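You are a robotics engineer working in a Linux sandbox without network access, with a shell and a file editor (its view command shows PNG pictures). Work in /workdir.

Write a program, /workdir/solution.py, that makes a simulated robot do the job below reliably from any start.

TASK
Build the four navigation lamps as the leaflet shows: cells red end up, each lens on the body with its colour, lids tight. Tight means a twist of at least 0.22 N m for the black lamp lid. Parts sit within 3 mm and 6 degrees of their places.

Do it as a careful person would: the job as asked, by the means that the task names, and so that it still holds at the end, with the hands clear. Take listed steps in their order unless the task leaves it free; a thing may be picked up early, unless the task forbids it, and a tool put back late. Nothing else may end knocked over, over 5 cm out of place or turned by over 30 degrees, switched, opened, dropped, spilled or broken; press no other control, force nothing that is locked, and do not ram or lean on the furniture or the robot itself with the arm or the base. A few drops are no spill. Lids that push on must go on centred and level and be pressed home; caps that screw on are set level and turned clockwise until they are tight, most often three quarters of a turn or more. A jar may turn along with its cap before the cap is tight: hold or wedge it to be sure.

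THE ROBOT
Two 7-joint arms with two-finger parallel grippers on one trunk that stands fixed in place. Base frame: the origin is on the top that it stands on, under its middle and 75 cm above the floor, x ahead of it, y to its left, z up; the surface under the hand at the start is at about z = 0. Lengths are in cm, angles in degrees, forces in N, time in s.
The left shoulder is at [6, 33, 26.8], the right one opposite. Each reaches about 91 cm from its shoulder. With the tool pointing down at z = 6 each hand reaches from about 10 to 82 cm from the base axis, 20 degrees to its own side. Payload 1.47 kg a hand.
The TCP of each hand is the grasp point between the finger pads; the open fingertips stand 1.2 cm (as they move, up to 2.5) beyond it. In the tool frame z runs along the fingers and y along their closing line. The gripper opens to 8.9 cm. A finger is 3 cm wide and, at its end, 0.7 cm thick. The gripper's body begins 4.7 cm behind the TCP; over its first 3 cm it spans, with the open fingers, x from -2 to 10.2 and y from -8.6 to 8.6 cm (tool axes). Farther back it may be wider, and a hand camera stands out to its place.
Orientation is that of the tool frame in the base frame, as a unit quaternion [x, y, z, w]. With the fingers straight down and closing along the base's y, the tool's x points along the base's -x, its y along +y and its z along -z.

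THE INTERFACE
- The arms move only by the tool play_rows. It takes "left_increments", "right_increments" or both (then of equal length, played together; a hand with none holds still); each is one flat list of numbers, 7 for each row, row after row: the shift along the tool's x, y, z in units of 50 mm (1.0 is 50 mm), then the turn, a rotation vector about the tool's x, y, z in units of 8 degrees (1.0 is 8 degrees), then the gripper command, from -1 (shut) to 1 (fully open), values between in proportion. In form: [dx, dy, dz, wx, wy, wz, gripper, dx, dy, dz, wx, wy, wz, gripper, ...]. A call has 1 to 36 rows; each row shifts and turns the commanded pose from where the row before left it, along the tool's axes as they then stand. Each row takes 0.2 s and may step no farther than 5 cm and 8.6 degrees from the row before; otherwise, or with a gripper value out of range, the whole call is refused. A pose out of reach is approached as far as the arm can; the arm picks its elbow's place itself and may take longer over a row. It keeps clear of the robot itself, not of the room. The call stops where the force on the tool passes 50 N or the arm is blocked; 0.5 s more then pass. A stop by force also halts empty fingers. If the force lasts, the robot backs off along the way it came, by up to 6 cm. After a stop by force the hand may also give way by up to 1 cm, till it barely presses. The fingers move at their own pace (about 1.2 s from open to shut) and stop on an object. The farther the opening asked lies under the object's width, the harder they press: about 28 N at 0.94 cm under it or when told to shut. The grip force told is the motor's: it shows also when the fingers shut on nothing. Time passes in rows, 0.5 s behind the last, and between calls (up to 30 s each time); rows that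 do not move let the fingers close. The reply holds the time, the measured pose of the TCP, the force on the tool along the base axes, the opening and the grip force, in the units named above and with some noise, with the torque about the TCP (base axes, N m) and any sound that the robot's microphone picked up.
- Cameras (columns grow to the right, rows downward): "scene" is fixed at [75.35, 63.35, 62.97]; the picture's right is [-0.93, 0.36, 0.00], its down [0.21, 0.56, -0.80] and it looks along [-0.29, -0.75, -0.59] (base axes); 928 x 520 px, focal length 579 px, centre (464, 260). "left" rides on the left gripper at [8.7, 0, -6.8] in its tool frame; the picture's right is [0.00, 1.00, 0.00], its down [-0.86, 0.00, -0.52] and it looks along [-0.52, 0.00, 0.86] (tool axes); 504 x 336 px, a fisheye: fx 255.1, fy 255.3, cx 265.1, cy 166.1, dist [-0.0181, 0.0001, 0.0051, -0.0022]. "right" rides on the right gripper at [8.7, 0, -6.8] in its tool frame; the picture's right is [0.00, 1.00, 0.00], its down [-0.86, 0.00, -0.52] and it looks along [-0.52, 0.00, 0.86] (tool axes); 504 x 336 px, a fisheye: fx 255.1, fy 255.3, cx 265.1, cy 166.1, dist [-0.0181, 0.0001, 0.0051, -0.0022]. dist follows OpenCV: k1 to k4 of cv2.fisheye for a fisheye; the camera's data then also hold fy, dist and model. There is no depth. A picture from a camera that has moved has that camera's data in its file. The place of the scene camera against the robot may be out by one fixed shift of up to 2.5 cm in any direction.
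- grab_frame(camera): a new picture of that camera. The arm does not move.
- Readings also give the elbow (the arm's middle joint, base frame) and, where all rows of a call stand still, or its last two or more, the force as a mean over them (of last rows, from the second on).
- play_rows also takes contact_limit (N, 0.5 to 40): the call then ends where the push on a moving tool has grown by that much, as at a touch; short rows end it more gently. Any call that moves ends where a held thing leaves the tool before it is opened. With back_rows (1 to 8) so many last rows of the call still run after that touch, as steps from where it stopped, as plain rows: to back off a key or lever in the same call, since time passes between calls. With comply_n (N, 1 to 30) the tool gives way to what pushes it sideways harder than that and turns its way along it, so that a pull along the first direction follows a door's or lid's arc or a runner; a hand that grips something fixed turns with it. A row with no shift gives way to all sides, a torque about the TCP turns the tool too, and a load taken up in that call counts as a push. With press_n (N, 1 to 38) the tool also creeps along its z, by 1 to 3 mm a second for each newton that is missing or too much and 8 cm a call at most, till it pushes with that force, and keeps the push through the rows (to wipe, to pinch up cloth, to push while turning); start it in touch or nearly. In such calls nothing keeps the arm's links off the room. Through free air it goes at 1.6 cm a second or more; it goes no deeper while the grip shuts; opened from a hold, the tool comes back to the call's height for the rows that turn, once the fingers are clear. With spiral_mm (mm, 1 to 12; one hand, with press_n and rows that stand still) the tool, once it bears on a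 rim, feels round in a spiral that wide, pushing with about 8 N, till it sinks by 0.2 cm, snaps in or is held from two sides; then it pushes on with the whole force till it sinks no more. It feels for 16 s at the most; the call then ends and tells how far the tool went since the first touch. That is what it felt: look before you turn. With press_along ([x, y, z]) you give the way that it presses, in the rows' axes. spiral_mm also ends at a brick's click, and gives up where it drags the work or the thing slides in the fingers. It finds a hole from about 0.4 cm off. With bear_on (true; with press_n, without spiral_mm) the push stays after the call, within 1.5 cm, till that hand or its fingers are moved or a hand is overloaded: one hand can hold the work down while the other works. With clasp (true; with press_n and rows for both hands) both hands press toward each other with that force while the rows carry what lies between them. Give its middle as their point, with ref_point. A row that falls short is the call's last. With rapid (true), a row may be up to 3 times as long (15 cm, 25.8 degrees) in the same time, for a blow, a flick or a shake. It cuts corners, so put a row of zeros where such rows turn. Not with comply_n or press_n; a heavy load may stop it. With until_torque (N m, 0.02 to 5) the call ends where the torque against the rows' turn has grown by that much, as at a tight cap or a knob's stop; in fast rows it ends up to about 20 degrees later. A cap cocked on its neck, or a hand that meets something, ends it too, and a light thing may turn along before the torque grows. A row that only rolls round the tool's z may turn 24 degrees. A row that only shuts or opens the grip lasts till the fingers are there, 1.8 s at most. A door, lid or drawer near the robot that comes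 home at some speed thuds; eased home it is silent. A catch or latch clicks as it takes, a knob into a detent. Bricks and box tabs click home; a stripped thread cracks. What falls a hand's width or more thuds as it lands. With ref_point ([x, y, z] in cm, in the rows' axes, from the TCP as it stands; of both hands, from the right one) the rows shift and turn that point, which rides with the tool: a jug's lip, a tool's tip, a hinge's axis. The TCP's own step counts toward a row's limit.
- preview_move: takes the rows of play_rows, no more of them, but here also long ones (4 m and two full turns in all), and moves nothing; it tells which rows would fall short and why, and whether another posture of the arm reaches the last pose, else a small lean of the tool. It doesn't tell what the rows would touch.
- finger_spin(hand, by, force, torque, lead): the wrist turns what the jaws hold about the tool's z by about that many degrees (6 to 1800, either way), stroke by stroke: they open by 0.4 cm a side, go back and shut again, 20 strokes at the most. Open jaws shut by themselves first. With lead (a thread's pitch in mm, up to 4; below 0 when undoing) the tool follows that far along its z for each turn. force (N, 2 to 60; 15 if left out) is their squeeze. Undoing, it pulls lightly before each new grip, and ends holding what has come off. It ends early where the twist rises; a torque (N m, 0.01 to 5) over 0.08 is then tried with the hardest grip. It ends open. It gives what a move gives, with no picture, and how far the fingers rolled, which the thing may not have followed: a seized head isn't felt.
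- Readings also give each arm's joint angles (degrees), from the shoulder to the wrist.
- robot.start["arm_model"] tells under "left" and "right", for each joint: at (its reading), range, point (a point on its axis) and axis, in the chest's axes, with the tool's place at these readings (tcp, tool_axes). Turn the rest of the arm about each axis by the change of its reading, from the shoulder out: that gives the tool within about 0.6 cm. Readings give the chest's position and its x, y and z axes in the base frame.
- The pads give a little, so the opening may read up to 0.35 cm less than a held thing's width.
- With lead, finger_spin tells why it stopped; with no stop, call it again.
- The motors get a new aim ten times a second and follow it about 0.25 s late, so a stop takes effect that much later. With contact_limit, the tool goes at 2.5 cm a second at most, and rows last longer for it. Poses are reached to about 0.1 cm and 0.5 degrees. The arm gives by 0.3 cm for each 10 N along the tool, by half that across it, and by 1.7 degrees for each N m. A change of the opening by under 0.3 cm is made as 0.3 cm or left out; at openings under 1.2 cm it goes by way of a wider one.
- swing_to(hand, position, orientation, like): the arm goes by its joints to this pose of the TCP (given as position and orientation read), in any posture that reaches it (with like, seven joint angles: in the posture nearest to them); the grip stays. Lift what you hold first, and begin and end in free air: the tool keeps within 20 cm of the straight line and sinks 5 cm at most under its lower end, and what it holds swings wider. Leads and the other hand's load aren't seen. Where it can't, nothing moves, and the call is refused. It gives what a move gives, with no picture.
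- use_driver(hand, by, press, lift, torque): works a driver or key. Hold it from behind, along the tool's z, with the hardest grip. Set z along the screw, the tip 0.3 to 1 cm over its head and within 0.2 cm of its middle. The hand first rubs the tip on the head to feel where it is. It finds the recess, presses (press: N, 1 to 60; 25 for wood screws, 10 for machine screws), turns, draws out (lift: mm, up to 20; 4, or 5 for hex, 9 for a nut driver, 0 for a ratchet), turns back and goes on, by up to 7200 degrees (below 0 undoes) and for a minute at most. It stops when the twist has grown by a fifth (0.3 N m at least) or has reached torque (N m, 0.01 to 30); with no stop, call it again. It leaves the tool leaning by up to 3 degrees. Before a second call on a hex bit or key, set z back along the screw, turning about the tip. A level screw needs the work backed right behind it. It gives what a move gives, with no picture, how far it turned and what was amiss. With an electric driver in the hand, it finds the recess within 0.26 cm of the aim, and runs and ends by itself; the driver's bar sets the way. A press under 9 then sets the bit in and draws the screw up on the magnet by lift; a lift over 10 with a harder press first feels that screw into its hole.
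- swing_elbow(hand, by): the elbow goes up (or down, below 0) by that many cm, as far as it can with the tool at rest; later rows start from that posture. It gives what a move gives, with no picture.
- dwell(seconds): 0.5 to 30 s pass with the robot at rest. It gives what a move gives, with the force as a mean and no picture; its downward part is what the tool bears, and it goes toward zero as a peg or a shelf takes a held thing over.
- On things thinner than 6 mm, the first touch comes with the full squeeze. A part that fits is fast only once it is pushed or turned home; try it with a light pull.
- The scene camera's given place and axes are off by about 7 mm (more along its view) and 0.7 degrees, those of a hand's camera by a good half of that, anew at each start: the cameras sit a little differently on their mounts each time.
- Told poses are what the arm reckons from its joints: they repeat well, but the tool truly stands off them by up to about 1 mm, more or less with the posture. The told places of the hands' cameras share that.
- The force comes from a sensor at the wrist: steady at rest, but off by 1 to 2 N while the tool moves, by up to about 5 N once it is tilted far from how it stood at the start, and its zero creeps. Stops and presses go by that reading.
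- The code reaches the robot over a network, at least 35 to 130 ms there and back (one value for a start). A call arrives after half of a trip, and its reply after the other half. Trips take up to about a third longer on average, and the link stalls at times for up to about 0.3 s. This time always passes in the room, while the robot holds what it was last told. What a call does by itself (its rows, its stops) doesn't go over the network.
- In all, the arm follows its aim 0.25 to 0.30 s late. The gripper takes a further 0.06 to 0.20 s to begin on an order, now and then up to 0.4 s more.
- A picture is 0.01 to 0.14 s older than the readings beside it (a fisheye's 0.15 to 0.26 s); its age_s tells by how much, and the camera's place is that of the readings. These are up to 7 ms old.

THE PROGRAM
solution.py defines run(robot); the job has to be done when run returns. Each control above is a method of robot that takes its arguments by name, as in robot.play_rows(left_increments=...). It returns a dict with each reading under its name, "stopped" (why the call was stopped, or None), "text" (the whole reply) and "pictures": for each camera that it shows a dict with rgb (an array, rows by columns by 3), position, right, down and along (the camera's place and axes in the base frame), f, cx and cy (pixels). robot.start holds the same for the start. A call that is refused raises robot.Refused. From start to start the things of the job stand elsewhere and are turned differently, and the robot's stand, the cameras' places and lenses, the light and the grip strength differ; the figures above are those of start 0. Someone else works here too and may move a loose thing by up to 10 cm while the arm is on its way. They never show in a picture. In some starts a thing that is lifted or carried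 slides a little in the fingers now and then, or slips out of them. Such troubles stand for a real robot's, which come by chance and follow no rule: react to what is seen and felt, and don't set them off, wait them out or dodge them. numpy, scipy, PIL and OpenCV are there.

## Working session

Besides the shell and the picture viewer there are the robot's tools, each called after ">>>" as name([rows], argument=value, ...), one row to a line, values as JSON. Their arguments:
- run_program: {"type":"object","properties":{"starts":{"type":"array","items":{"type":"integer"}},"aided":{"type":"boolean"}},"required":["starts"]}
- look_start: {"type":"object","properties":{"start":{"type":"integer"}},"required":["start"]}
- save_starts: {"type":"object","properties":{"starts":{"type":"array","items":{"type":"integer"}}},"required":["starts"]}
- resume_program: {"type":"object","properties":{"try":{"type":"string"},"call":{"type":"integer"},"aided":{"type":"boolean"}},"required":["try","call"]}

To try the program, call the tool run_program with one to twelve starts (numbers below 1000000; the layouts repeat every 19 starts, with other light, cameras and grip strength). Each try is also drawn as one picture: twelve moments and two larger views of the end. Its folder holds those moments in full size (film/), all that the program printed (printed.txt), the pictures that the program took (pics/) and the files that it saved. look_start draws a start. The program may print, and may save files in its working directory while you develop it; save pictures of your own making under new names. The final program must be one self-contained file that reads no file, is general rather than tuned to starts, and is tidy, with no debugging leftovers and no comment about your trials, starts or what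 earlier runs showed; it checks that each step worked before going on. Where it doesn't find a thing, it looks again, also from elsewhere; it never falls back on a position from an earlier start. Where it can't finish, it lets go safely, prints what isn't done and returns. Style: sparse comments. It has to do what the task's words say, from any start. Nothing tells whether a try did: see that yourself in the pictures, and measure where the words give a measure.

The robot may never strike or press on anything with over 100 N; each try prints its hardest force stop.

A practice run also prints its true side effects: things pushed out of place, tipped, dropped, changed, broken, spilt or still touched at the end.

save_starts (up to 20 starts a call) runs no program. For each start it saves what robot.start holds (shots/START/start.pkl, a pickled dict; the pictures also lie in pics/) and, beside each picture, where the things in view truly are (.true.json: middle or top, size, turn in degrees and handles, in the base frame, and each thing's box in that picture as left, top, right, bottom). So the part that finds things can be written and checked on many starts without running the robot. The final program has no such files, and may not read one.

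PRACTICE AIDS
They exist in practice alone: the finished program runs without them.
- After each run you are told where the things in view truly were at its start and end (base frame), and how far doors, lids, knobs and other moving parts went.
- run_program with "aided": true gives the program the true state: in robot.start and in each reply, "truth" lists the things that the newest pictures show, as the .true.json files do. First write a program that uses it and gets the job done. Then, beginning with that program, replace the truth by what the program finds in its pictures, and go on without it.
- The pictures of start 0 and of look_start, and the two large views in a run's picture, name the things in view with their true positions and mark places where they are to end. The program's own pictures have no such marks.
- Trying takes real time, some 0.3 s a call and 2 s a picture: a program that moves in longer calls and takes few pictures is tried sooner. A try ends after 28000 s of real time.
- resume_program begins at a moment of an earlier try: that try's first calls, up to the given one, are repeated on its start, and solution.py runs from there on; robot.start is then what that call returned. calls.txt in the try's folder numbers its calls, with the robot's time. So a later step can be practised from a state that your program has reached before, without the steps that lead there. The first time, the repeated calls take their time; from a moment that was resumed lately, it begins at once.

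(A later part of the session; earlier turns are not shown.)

View /workdir/v/a.png

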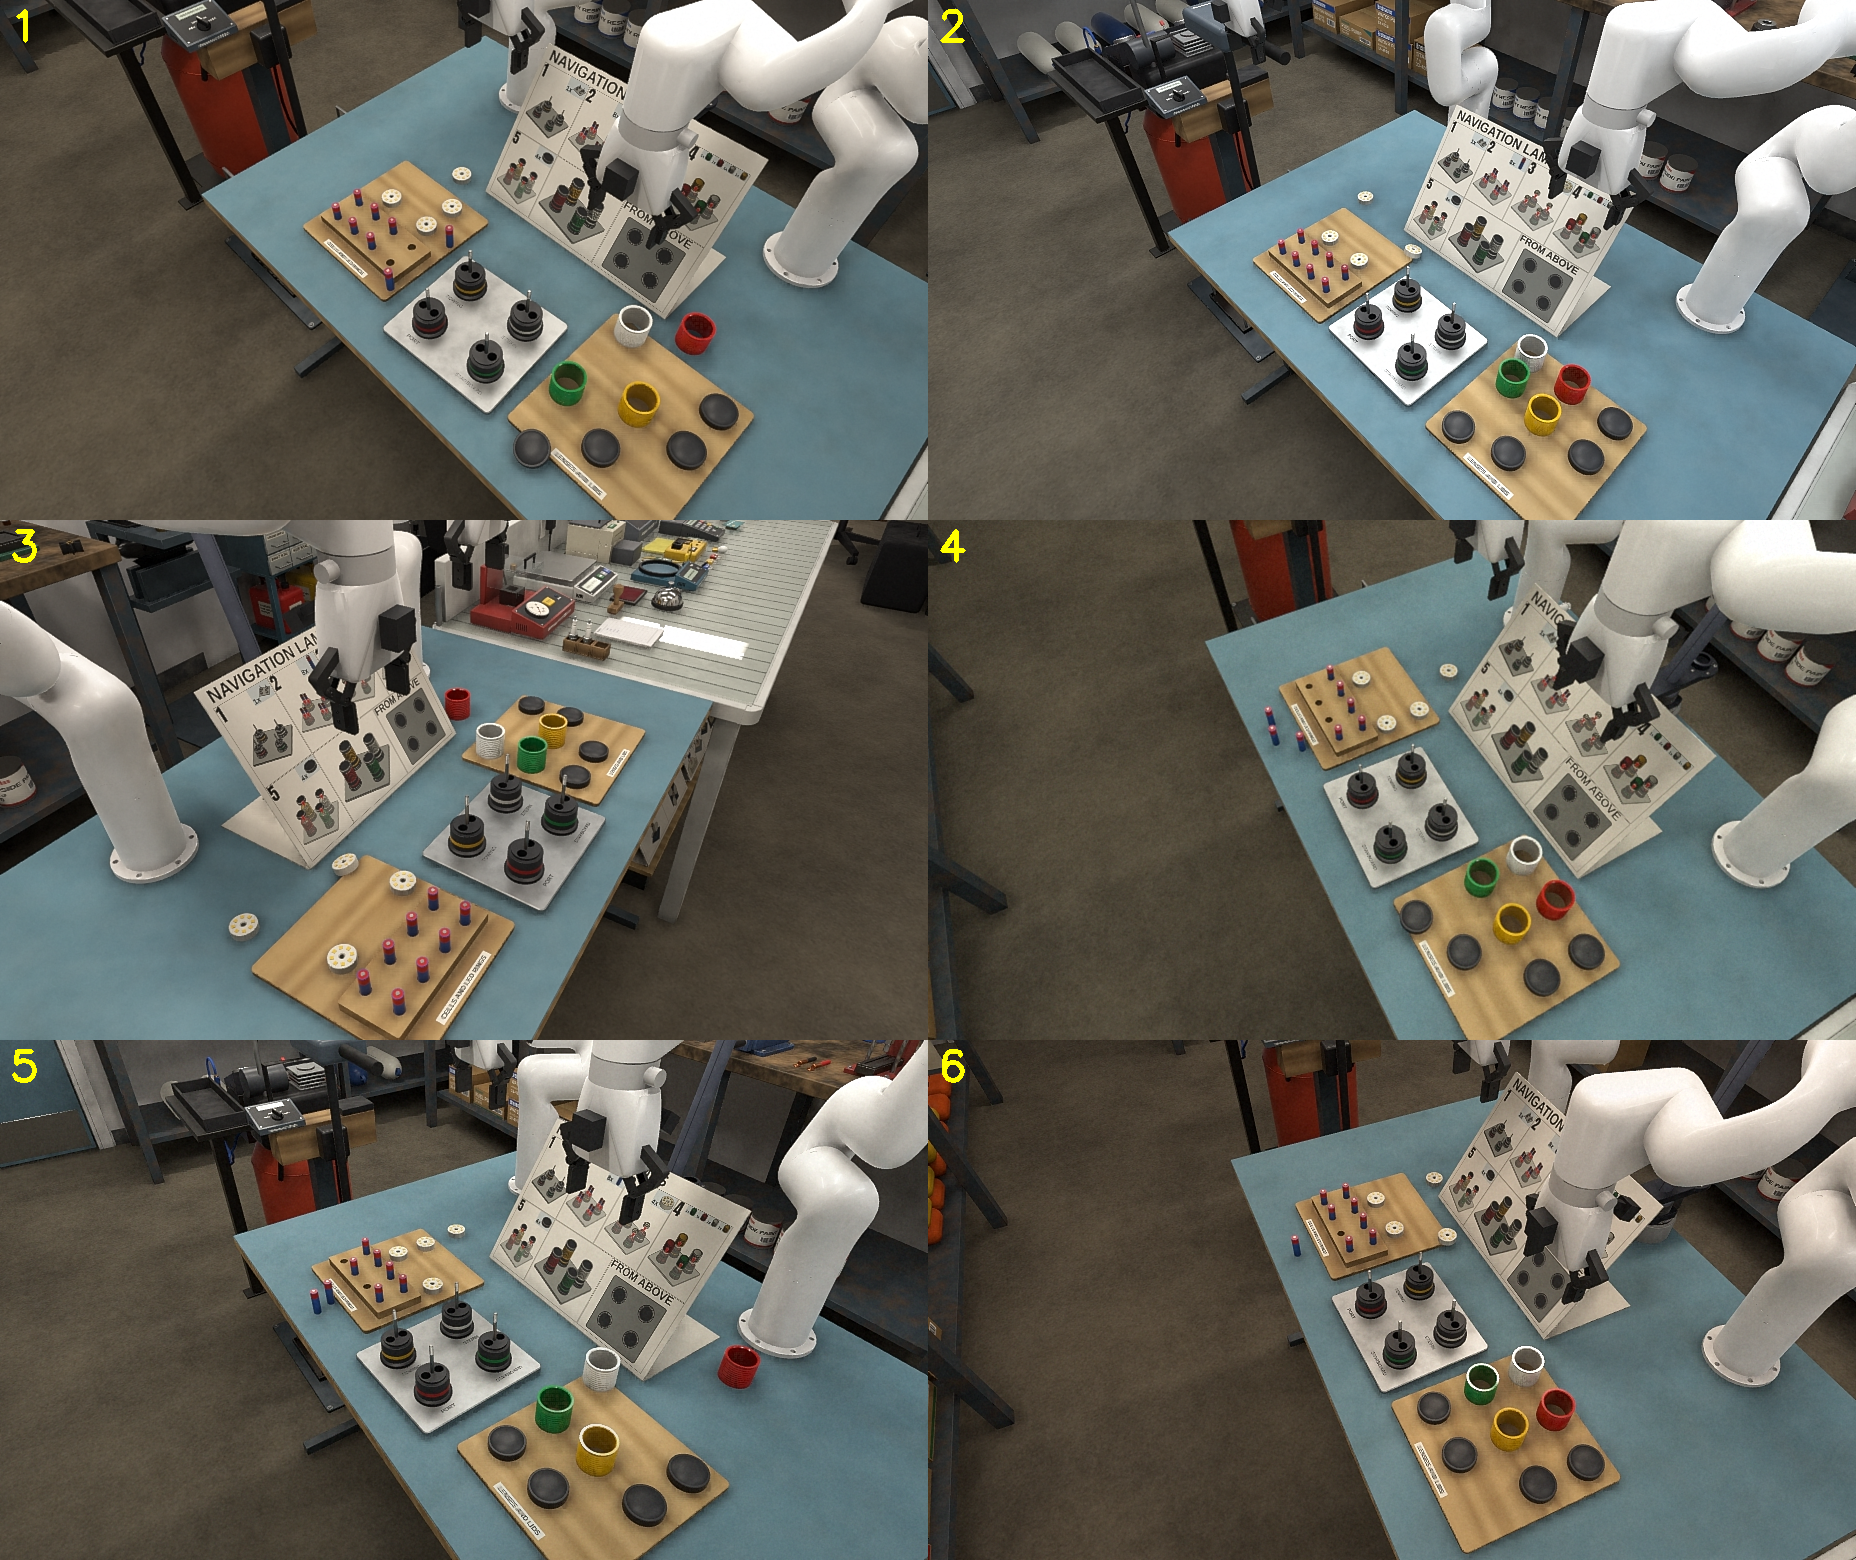

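View /workdir/v/d.png

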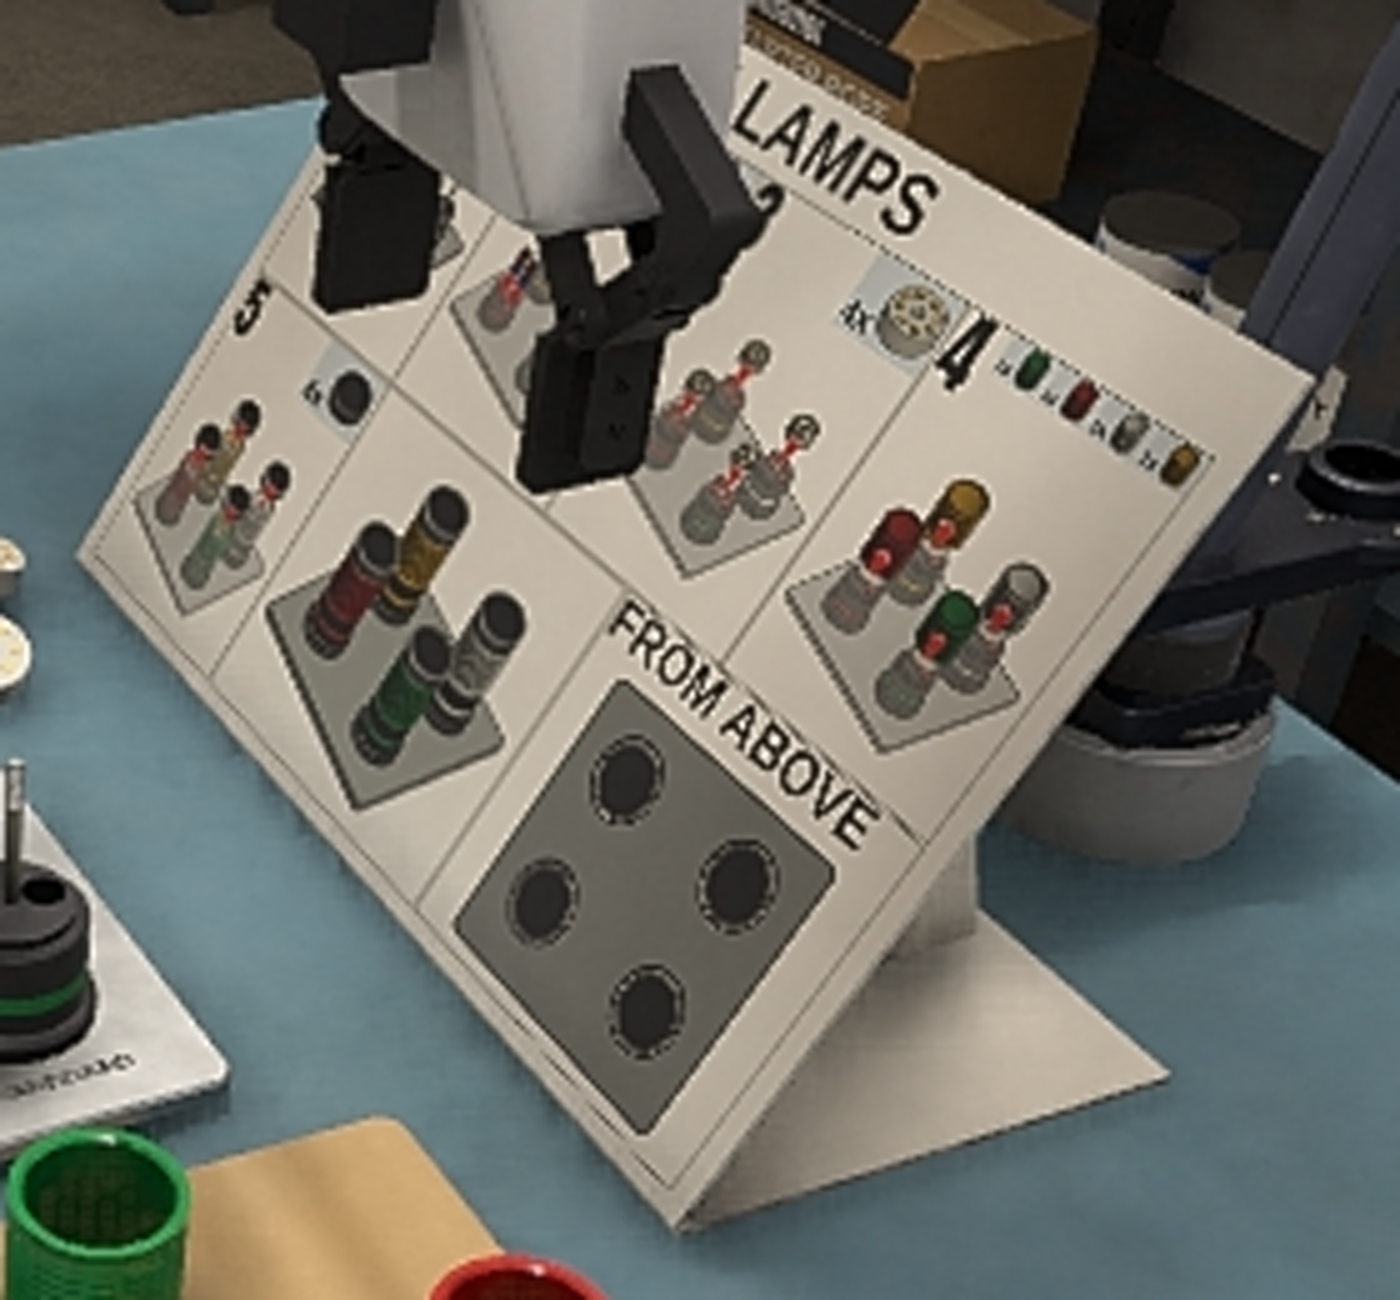

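View /workdir/v/e.png

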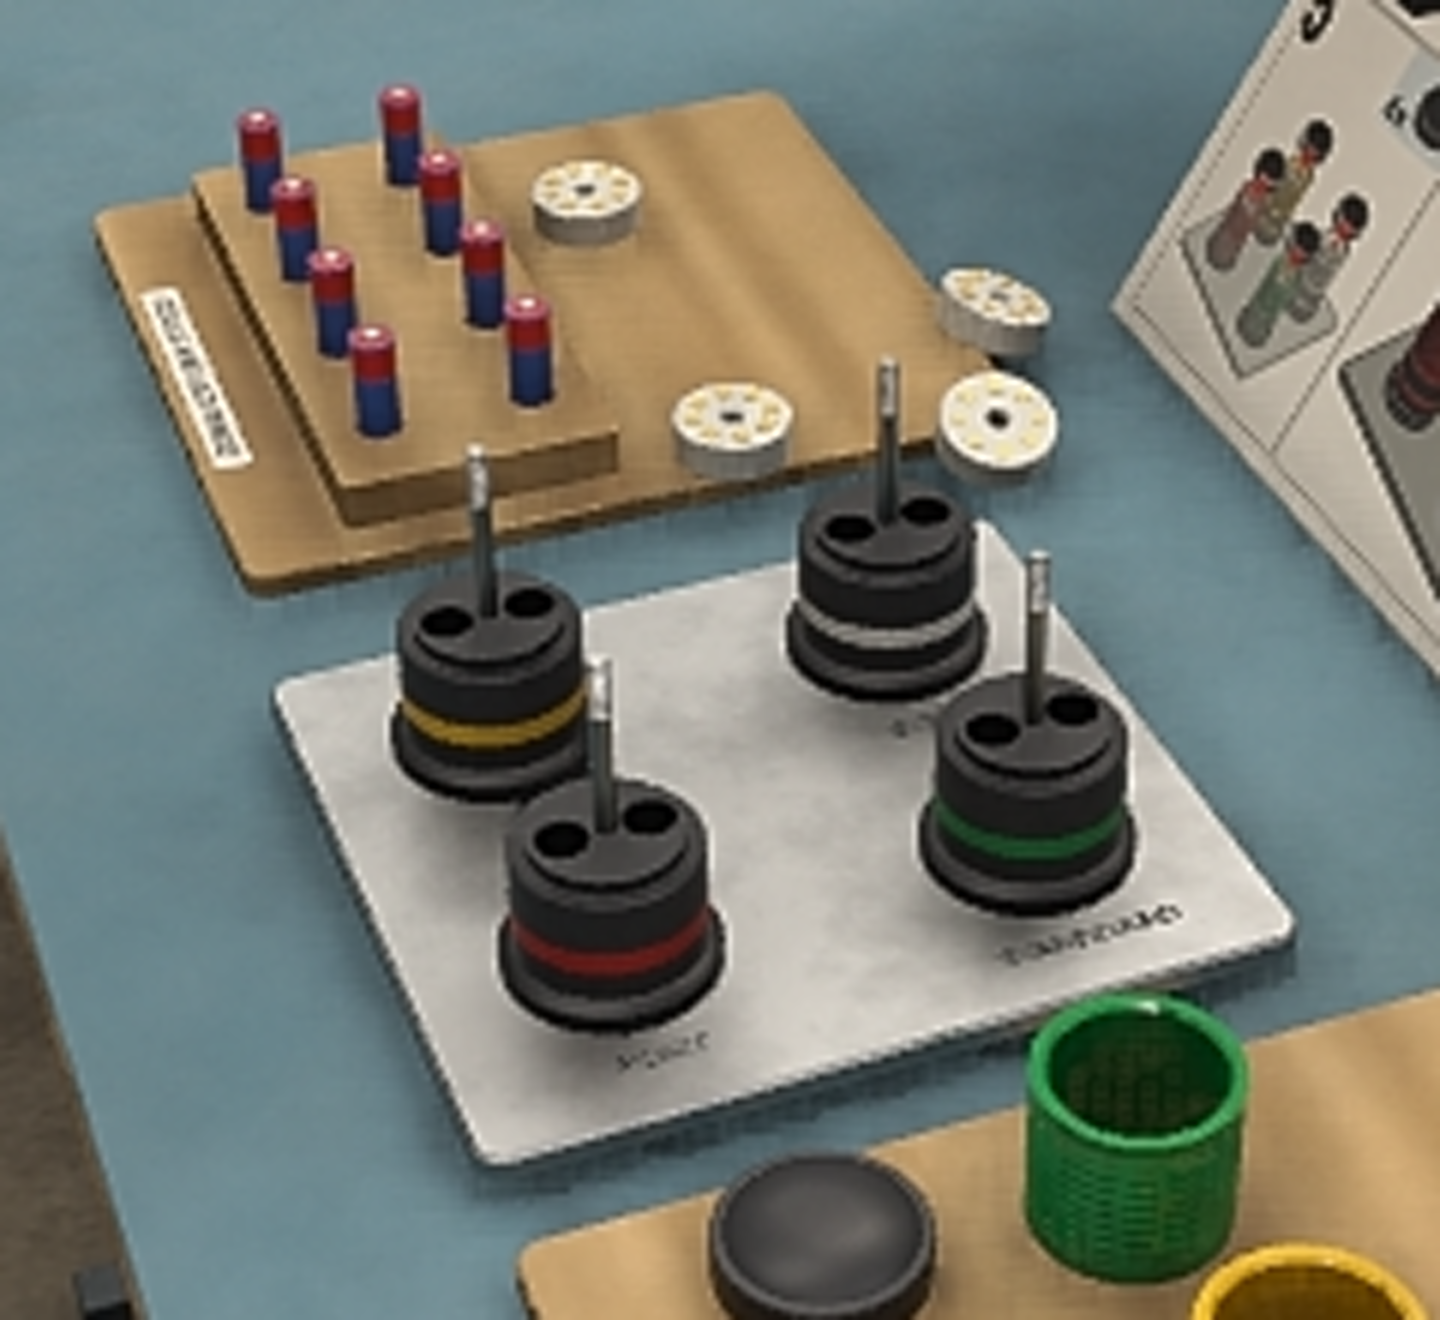

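View /workdir/v/b.png

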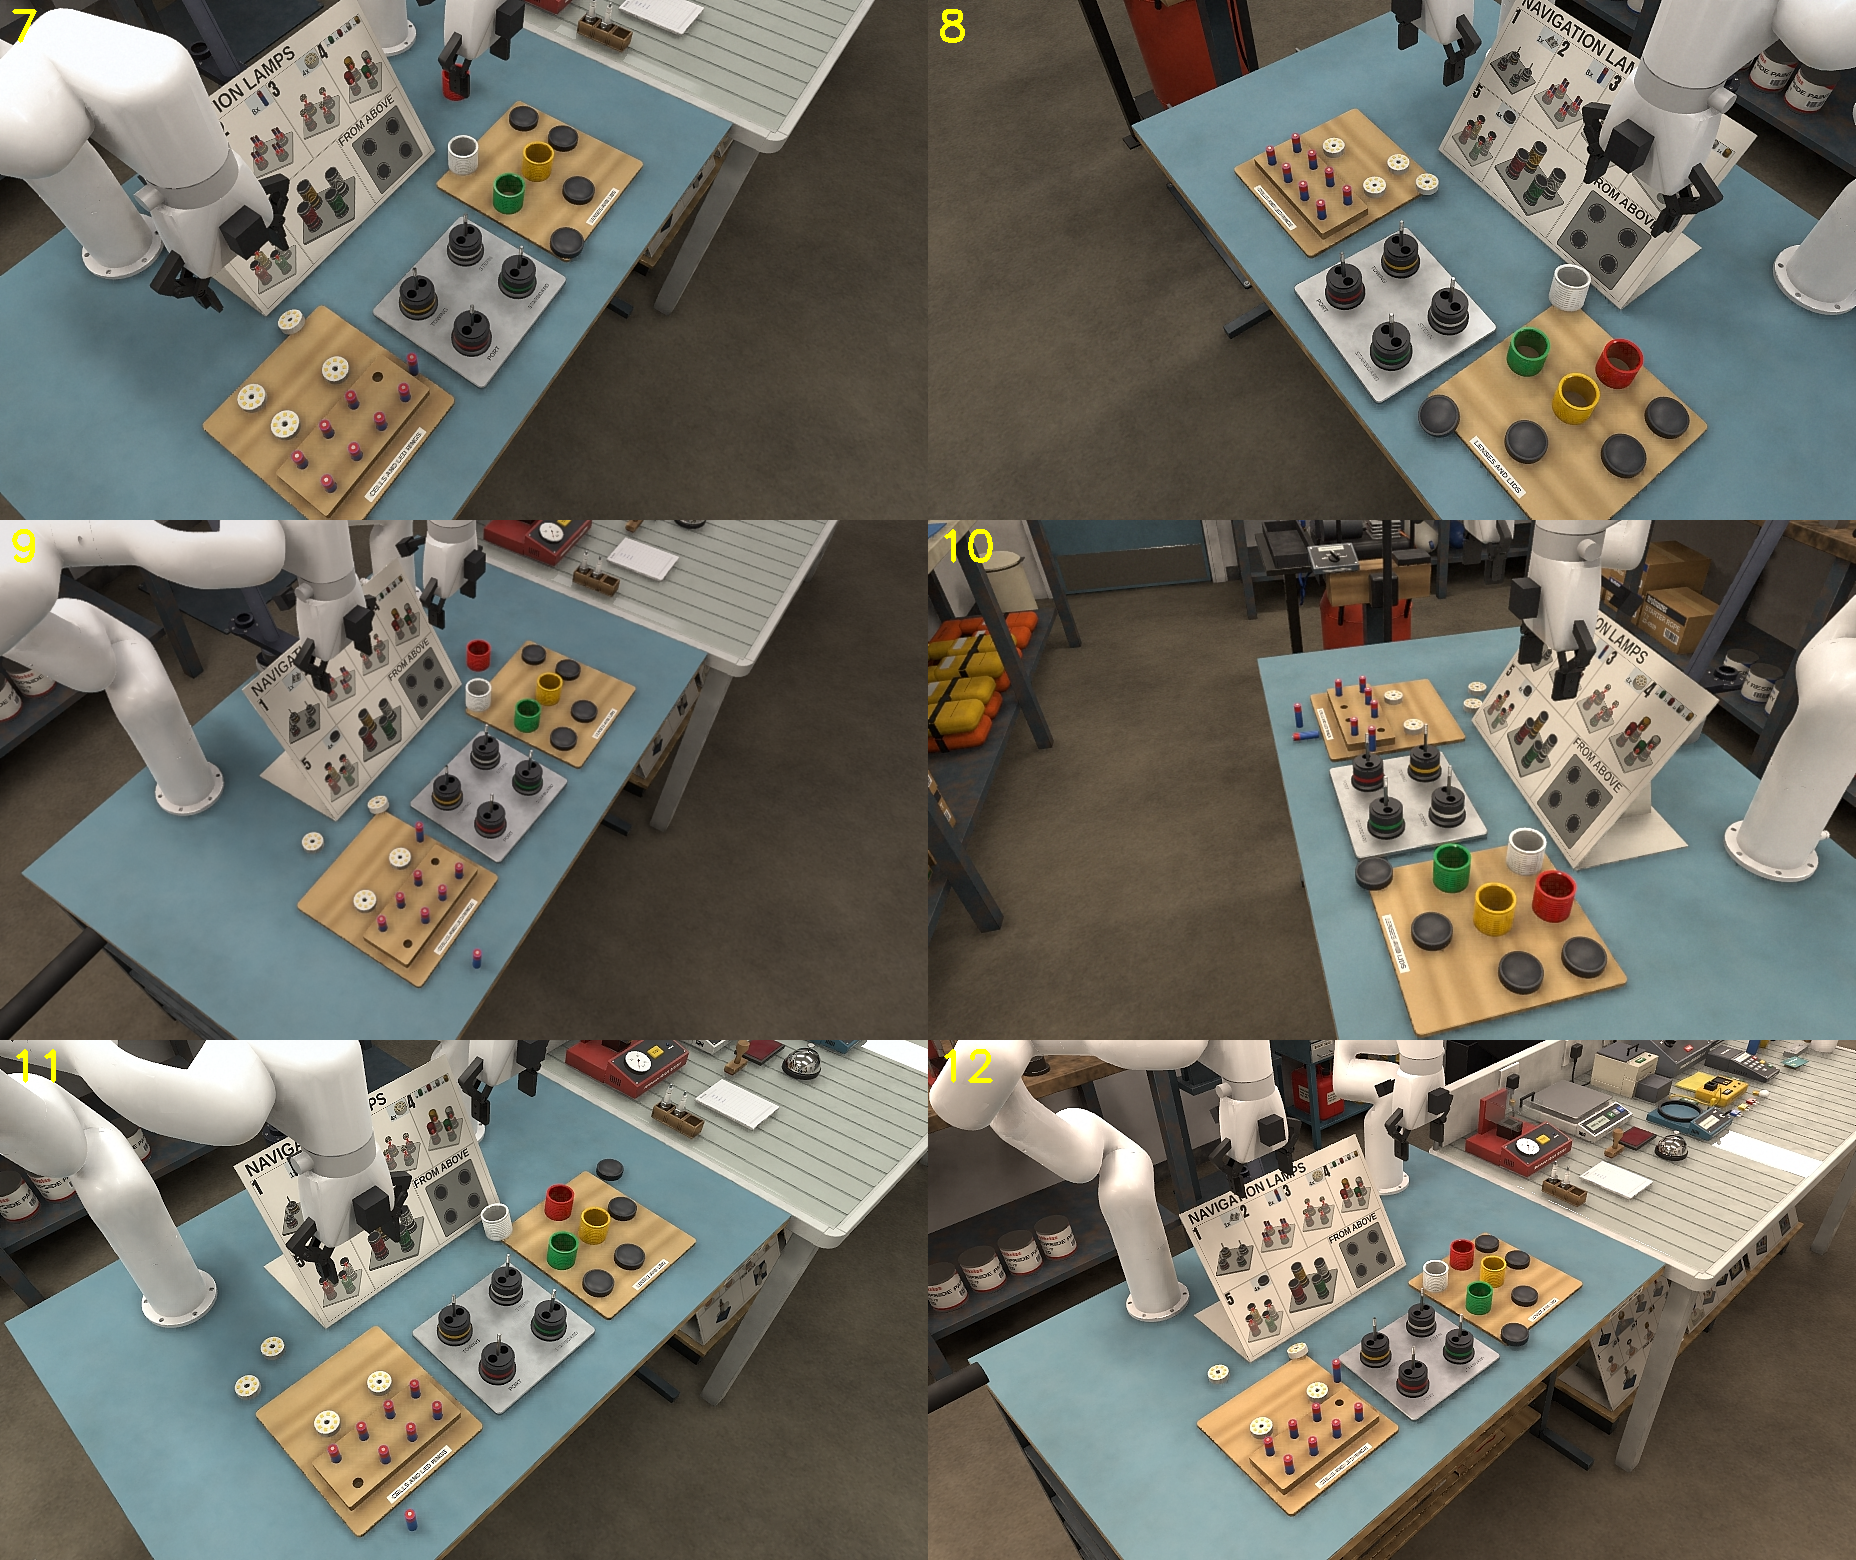

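View /workdir/v/c.png

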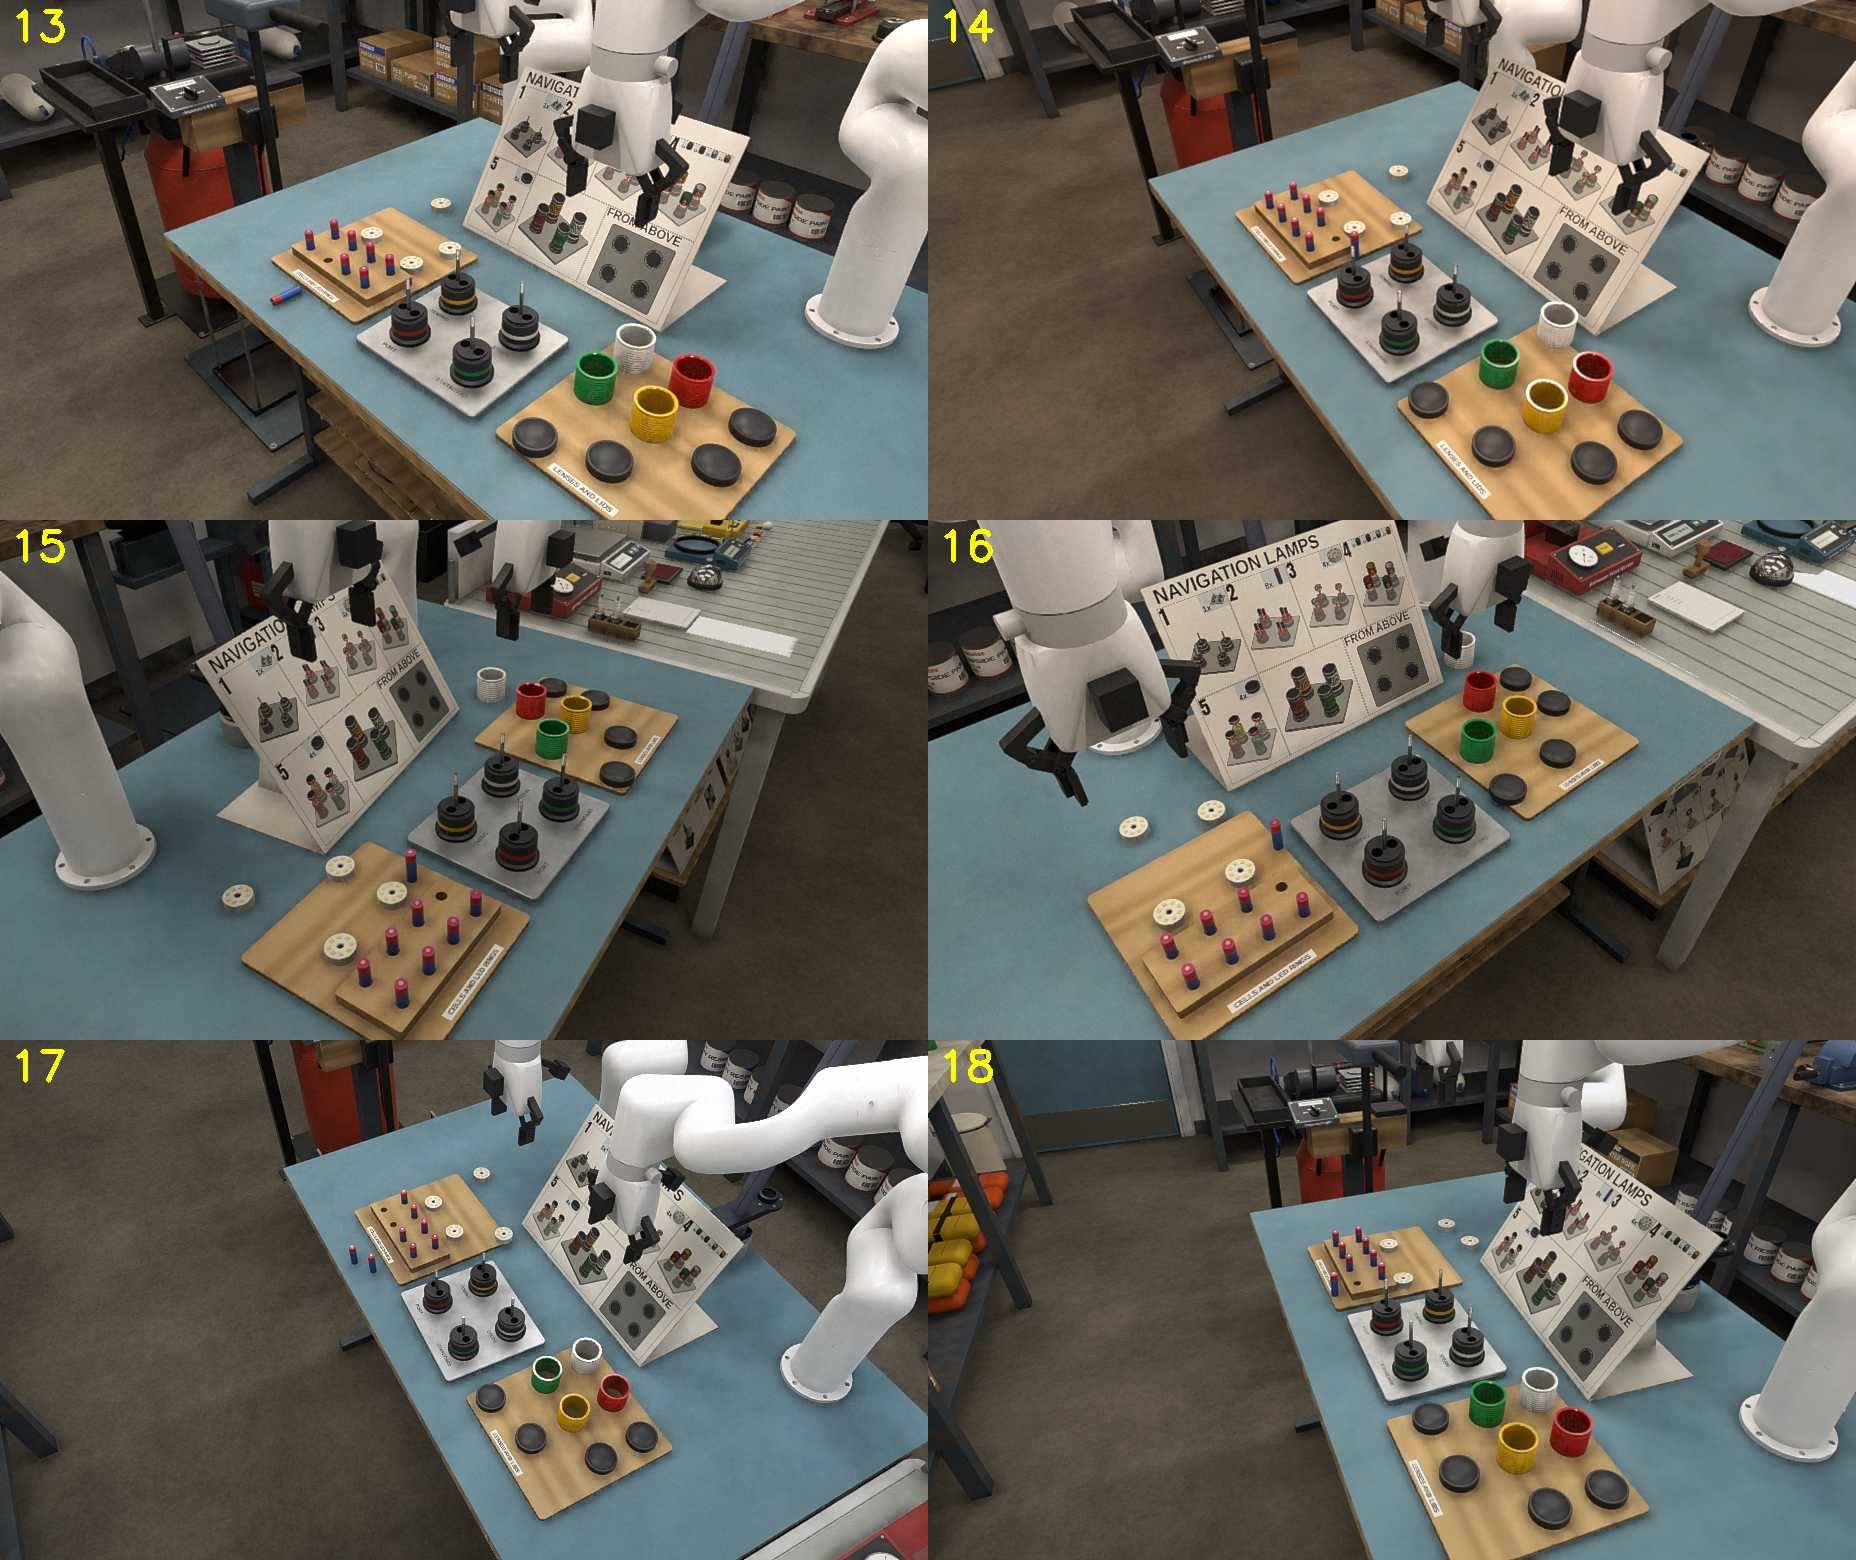

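```bash
cd /workdir; python3 -c "
import json,pickle
for i in range(19):
    T={}
    for c in ['scene','left','right']:
        for t in json.load(open(f'shots/{i}/pics/000_{c}.true.json'))['things']:
            T[(t['name'],tuple(t['centre']))]=t
    d=pickle.load(open(f'shots/{i}/start.pkl','rb'))
    print('==',i,d['left_position'],d['right_position'],d['chest position'],d['pictures']['scene']['position'])
    by={}
    for (n,c),t in T.items(): by.setdefault(n,[]).append(t)
    for n,l in by.items():
        if n=='blue cell': l=[t for t in l if abs(t['centre'][2]-3.4)>.05 or t['tilt']]+l[:1]
        print('  ',n,len(by[n]),' '.join(str(t['centre']).replace(' ','')+(f'y{t[\"yaw\"]:.0f}' if 'rack' in n else '')+(f't{t[\"tilt\"]}' if t['tilt'] else '') for t in l))
"
```

```text
== 0 [37.63, 10.7, 30.38] [38.6, -25.48, 35.3] [-0.0, 0.01, 26.79] [75.35 63.35 62.97]
   lamp rack 1 [49.6,-6.2,5.5]y-179
   blue cell 8 [55.0,-41.5,3.4]
   white led ring 4 [44.2,-39.0,1.6] [44.3,-23.5,1.6] [33.5,-27.7,1.2]t19 [36.2,-21.0,1.2]t19
   yellow lens 1 [46.5,20.0,3.2]
   white lens 1 [27.7,25.8,2.3]
   red lens 1 [38.0,20.0,3.2]
== 1 [43.42, 16.0, 26.78] [35.84, -15.76, 33.96] [0.01, 0.01, 26.79] [97.51 41.86 88.25]
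   lamp rack 1 [58.2,2.8,5.5]y94
   blue cell 8 [60.0,-31.5,3.4]
   white led ring 4 [49.2,-29.0,1.6] [49.2,-19.0,1.6] [34.6,-24.7,0.7] [42.7,-19.0,1.6]
   yellow lens 1 [51.5,30.0,3.2]
   white lens 1 [41.0,21.3,3.2]
   red lens 1 [34.4,28.9,2.3]
== 2 [36.41, 14.52, 33.24] [41.2, -70.71, 29.88] [-0.0, -0.01, 26.8] [100.26  42.59  85.5 ]
   lamp rack 1 [55.0,-3.2,5.5]y89
   blue cell 8 [60.0,-36.5,3.4]
   white led ring 4 [49.2,-34.0,1.6] [49.2,-24.0,1.6] [33.4,-40.1,0.7] [38.4,-18.5,1.2]t20
   yellow lens 1 [51.5,25.0,3.2]
   white lens 1 [43.0,16.2,3.2]
   red lens 1 [43.0,25.0,3.2]
== 3 [36.84, 13.21, 35.67] [41.78, -19.85, 31.58] [-0.01, 0.0, 26.8] [ 83.4  -67.68  68.96]
   lamp rack 1 [52.8,-1.8,5.5]y88
   blue cell 8 [55.0,-36.5,3.4]
   white led ring 4 [44.2,-34.0,1.6] [43.4,-19.5,1.6] [28.9,-36.4,0.7] [33.6,-20.6,1.3]t21
   yellow lens 1 [46.5,25.0,3.2]
   white lens 1 [38.0,16.2,3.2]
   red lens 1 [25.3,25.5,2.3]
== 4 [37.37, 11.73, 35.2] [35.22, -17.11, 35.13] [0.0, -0.0, 26.8] [82.58 42.53 89.02]
   lamp rack 1 [56.7,-2.5,5.5]y88
   blue cell 8 [69.6,-33.0,2.5] [70.6,-28.2,2.5] [66.5,-24.4,2.5] [69.6,-33.0,2.5]
   white led ring 4 [48.7,-34.3,1.6] [49.5,-21.1,1.6] [30.8,-28.3,0.7] [42.0,-21.2,1.6]
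   yellow lens 1 [51.0,24.7,3.2]
   white lens 1 [42.5,15.9,3.2]
   red lens 1 [42.5,24.7,3.2]
== 5 [41.64, 20.16, 31.92] [36.4, -14.37, 34.66] [-0.01, 0.0, 26.8] [93.88 67.15 68.11]
   lamp rack 1 [57.6,7.2,5.5]y-177
   blue cell 8 [69.7,-17.6,2.5] [66.6,-18.8,2.5] [69.7,-17.6,2.5]
   white led ring 4 [49.2,-24.0,1.6] [49.2,-10.8,1.6] [42.7,-24.0,1.6] [33.8,-25.8,0.7]
   yellow lens 1 [51.5,35.0,3.2]
   white lens 1 [40.1,24.2,3.2]
   red lens 1 [20.8,35.5,2.3]
== 6 [41.96, 19.51, 25.17] [35.06, -17.44, 32.68] [0.01, -0.01, 26.78] [83.85 59.59 85.95]
   lamp rack 1 [56.5,3.2,5.5]y92
   blue cell 8 [69.4,-21.8,2.5] [60.0,-31.5,3.4]
   white led ring 4 [49.2,-29.0,1.6] [49.2,-19.0,1.6] [34.1,-30.9,0.7] [40.2,-12.8,1.6]
   yellow lens 1 [51.5,30.0,3.2]
   white lens 1 [43.0,21.2,3.2]
   red lens 1 [43.0,30.0,3.2]
== 7 [44.82, 11.61, 25.94] [44.62, -32.31, 28.51] [-0.02, -0.02, 26.8] [ 87.19 -50.06  87.04]
   lamp rack 1 [57.2,-7.3,5.5]y90
   blue cell 8 [60.0,-41.5,3.4]
   white led ring 4 [49.2,-39.0,1.6] [49.2,-29.0,1.6] [42.7,-39.0,1.6] [38.4,-27.1,1.2]t18
   yellow lens 1 [51.5,20.0,3.2]
   white lens 1 [40.3,13.6,3.2]
   red lens 1 [27.5,28.5,2.3]
== 8 [43.03, 17.17, 29.96] [42.96, -17.18, 27.85] [0.01, 0.01, 26.81] [93.43 41.94 84.39]
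   lamp rack 1 [60.9,-1.8,5.5]y87
   blue cell 8 [60.0,-36.5,3.4]
   white led ring 4 [49.2,-34.0,1.6] [49.1,-22.2,1.6] [41.7,-17.5,1.6] [42.7,-24.0,1.6]
   yellow lens 1 [51.5,25.0,3.2]
   white lens 1 [38.9,12.1,2.8]t13
   red lens 1 [43.0,25.0,3.2]
== 9 [37.94, 9.85, 29.6] [35.6, -16.28, 35.22] [0.0, -0.0, 26.8] [ 94.   -71.86 109.61]
   lamp rack 1 [54.5,-2.7,5.5]y86
   blue cell 8 [70.7,-32.5,2.5] [70.7,-32.5,2.5]
   white led ring 4 [49.2,-34.0,1.6] [49.2,-24.0,1.6] [38.8,-16.8,1.3]t23 [33.8,-29.6,0.7]
   yellow lens 1 [51.5,25.0,3.2]
   white lens 1 [40.2,15.5,3.2]
   red lens 1 [33.4,26.2,2.3]
== 10 [41.3, 21.04, 29.28] [37.61, -10.62, 31.88] [0.0, 0.01, 26.82] [78.68 83.65 66.94]
   lamp rack 1 [56.0,7.5,5.5]y90
   blue cell 8 [69.1,-20.7,2.5] [68.6,-16.0,0.7]t90 [60.0,-26.5,3.4]
   white led ring 4 [49.2,-24.0,1.6] [48.4,-12.3,1.6] [30.7,-24.2,0.7] [34.1,-18.0,0.7]
   yellow lens 1 [51.5,35.0,3.2]
   white lens 1 [43.0,26.2,3.2]
   red lens 1 [43.0,35.0,3.2]
== 11 [35.99, 15.43, 32.36] [43.0, -17.06, 30.24] [0.02, 0.0, 26.8] [ 91.37 -43.55  88.44]
   lamp rack 1 [50.5,2.3,5.5]y89
   blue cell 8 [64.1,-29.5,2.5] [64.1,-29.5,2.5]
   white led ring 4 [44.2,-29.0,1.6] [44.2,-19.0,1.6] [29.9,-34.2,0.7] [26.4,-27.2,0.7]
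   yellow lens 1 [46.5,30.0,3.2]
   white lens 1 [33.2,18.1,2.8]t14
   red lens 1 [38.0,30.0,3.2]
== 12 [37.33, 11.9, 30.93] [32.94, -21.16, 35.89] [-0.01, -0.0, 26.81] [121.01 -78.74  95.05]
   lamp rack 1 [56.3,-7.6,5.5]y88
   blue cell 8 [60.0,-41.5,3.4]
   white led ring 4 [49.2,-39.0,1.6] [49.8,-27.1,1.6] [32.7,-36.5,0.7] [38.9,-22.7,1.4]t24
   yellow lens 1 [51.5,20.0,3.2]
   white lens 1 [43.9,10.5,3.2]
   red lens 1 [43.0,20.0,3.2]
== 13 [44.3, 13.39, 27.62] [35.92, -15.48, 34.36] [0.0, -0.01, 26.79] [107.15  54.79  66.  ]
   lamp rack 1 [51.7,-3.3,5.5]y93
   blue cell 8 [64.1,-30.0,0.7]t90 [55.0,-36.5,3.4]
   white led ring 4 [44.2,-34.0,1.6] [45.2,-22.1,1.6] [27.1,-35.0,0.7] [37.6,-21.1,1.6]
   yellow lens 1 [46.5,25.0,3.2]
   white lens 1 [38.0,16.2,3.2]
   red lens 1 [38.0,25.0,3.2]
== 14 [42.61, 18.08, 30.5] [36.07, -15.2, 33.74] [0.01, 0.01, 26.78] [99.21 59.3  73.13]
   lamp rack 1 [54.7,-2.8,5.5]y91
   blue cell 8 [60.0,-36.5,3.4]
   white led ring 4 [49.2,-34.0,1.6] [50.4,-22.9,1.6] [32.5,-34.9,0.7] [42.2,-20.4,1.6]
   yellow lens 1 [51.5,25.0,3.2]
   white lens 1 [39.5,15.4,3.2]
   red lens 1 [43.0,25.0,3.2]
== 15 [44.26, 13.54, 26.84] [36.12, -15.07, 34.2] [0.01, -0.01, 26.81] [ 84.06 -65.59  66.37]
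   lamp rack 1 [49.7,2.1,5.5]y88
   blue cell 8 [55.0,-31.5,3.4]
   white led ring 4 [44.2,-29.0,1.6] [44.2,-19.0,1.6] [35.6,-18.8,1.6] [27.4,-29.2,0.7]
   yellow lens 1 [46.5,30.0,3.2]
   white lens 1 [28.5,32.5,2.3]
   red lens 1 [38.0,30.0,3.2]
== 16 [46.09, 4.3, 22.88] [48.75, -43.9, 30.31] [-0.01, -0.0, 26.8] [ 99.97 -57.07  75.14]
   lamp rack 1 [51.0,-13.0,5.5]y88
   blue cell 8 [55.0,-46.5,3.4]
   white led ring 4 [44.2,-44.0,1.6] [44.2,-34.0,1.6] [27.7,-41.1,0.7] [31.7,-31.3,0.7]
   yellow lens 1 [46.5,15.0,3.2]
   white lens 1 [26.4,21.6,2.3]
   red lens 1 [38.0,15.0,3.2]
== 17 [38.51, 6.72, 29.29] [39.1, -24.68, 30.02] [-0.0, 0.01, 26.8] [ 97.76  65.67 114.64]
   lamp rack 1 [56.5,-8.0,5.5]y87
   blue cell 8 [70.9,-32.7,2.5] [68.4,-28.6,2.5] [70.9,-32.7,2.5]
   white led ring 4 [49.2,-39.0,1.6] [49.2,-29.0,1.6] [34.8,-43.0,0.7] [40.3,-23.4,1.6]
   yellow lens 1 [51.5,20.0,3.2]
   white lens 1 [43.0,11.2,3.2]
   red lens 1 [43.0,20.0,3.2]
== 18 [38.24, 8.3, 29.81] [37.99, -26.45, 35.89] [0.02, -0.01, 26.8] [81.43 72.27 66.58]
   lamp rack 1 [49.0,-2.8,5.5]y90
   blue cell 8 [55.0,-36.5,3.4]
   white led ring 4 [44.2,-34.0,1.6] [45.9,-20.7,1.6] [28.4,-39.3,0.7] [26.8,-30.5,0.7]
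   yellow lens 1 [46.5,25.0,3.2]
   white lens 1 [38.0,16.2,3.2]
   red lens 1 [38.0,25.0,3.2]
```

```bash
mkdir -p /workdir/src; cd /workdir; cat > src/x_base.py <<'E'
import pickle, time
import numpy as np
import cv2
from scipy.spatial.transform import Rotation as Rot

DOWN = np.diag([-1.0, 1.0, -1.0])
def rz(d): return Rot.from_euler('z', d, degrees=True).as_matrix()
def down(yaw, pitch=0): return rz(yaw) @ DOWN @ Rot.from_euler('y', pitch, degrees=True).as_matrix()

class X:
    def __init__(s, robot):
        s.r = robot; s.last = robot.start; s.g = {'left': 1.0, 'right': 1.0}; s.log = []
    def pose(s, h):
        return np.array(s.last[h + '_position'], float), Rot.from_quat(s.last[h + '_orientation']).as_matrix()
    def rows(s, h, p, R, step=4.5, turn=8.0):
        p0, R0 = s.pose(h)
        R = R0 if R is None else R
        rv = Rot.from_matrix(R0.T @ R).as_rotvec()
        n = max(1, int(np.ceil(max(np.linalg.norm(p - p0) / step, np.degrees(np.linalg.norm(rv)) / turn))))
        out = []
        for i in range(n):
            Ri = R0 @ Rot.from_rotvec(rv * i / n).as_matrix()
            out.append(list(Ri.T @ (p - p0) / n / 5) + list(np.degrees(rv) / n / 8) + [s.g[h]])
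        return out
    def play(s, h, rows, **k):
        for i in range(0, len(rows), 36):
            t = time.time()
            s.last = s.r.play_rows(**{h + '_increments': [float(v) for r in rows[i:i + 36] for v in r]}, **k)
            if s.last['stopped']: print('STOP', s.last['stopped']); break
        return s.last
    def go(s, h, p, R=None, step=4.5, turn=8.0, **k):
        p = np.array(p, float)
        s.play(h, s.rows(h, p, R, step, turn), **k)
        q, Q = s.pose(h)
        print(h, 't', s.last['time_s'], 'at', q, 'err', np.round(q - p, 2), 'ang', None if R is None else np.round(np.degrees(Rot.from_matrix(Q.T @ R).as_rotvec()), 2), 'F', s.last[h + '_contact_force'], 'w', s.last[h + '_gripper_width'], s.last[h + '_joint angles'])
    def grip(s, h, g):
        s.g[h] = g
        s.play(h, [[0] * 6 + [g]])
        print('grip', g, s.last['time_s'], s.last[h + '_gripper_width'], s.last[h + '_grip_force'], s.last[h + '_contact_force'])
    def look(s, c, tag=''):
        r = s.r.grab_frame(camera=c)
        s.log.append((tag, c, r))
        return r
    def save(s):
        pickle.dump(s.log, open('log.pkl', 'wb'))
E
cat > src/x1.py <<'E'
def run(robot):
    x = X(robot)
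    t=time.time()
    x.go('right', [50, -34, 16], down(0)); print(x.last['text']); print(x.last['pictures'].keys(), time.time()-t)
    r = x.look('right'); print(r['text'], r.keys(), time.time()-t)
    x.go('right', [50, -26.5, 9], down(0)); x.look('right')
    x.go('right', [44.3, -23.5, 8], down(0)); x.look('right')
    x.go('left', [46, 25, 22], down(0)); x.look('left')
    x.go('left', [46.5, 20, 9], down(0)); x.look('left')
    x.go('left', [52, 26, 9], down(0)); x.look('left')
    x.go('left', [40, 40, 25], down(0))
    x.go('right', [44.3, -23.5, 20], down(0))
    x.go('right', [49, -6, 20], down(0)); x.look('right')
    x.go('right', [54, -11, 14], down(0)); x.look('right')
    x.go('right', [54, -11, 14], down(60)); x.look('right')
    x.go('right', [54, -11, 14], down(90)); x.look('right')
    x.go('right', [50, -6, 24], down(90)); x.look('right')
    x.go('right', [42, -10, 26], down(170)); x.look('right');x.look('scene')
    x.go('right', [40, 0, 26], down(170, -20)); x.look('right')
    x.save()
E
cat src/x_base.py src/x1.py > solution.py
```

```text
(no output)
```

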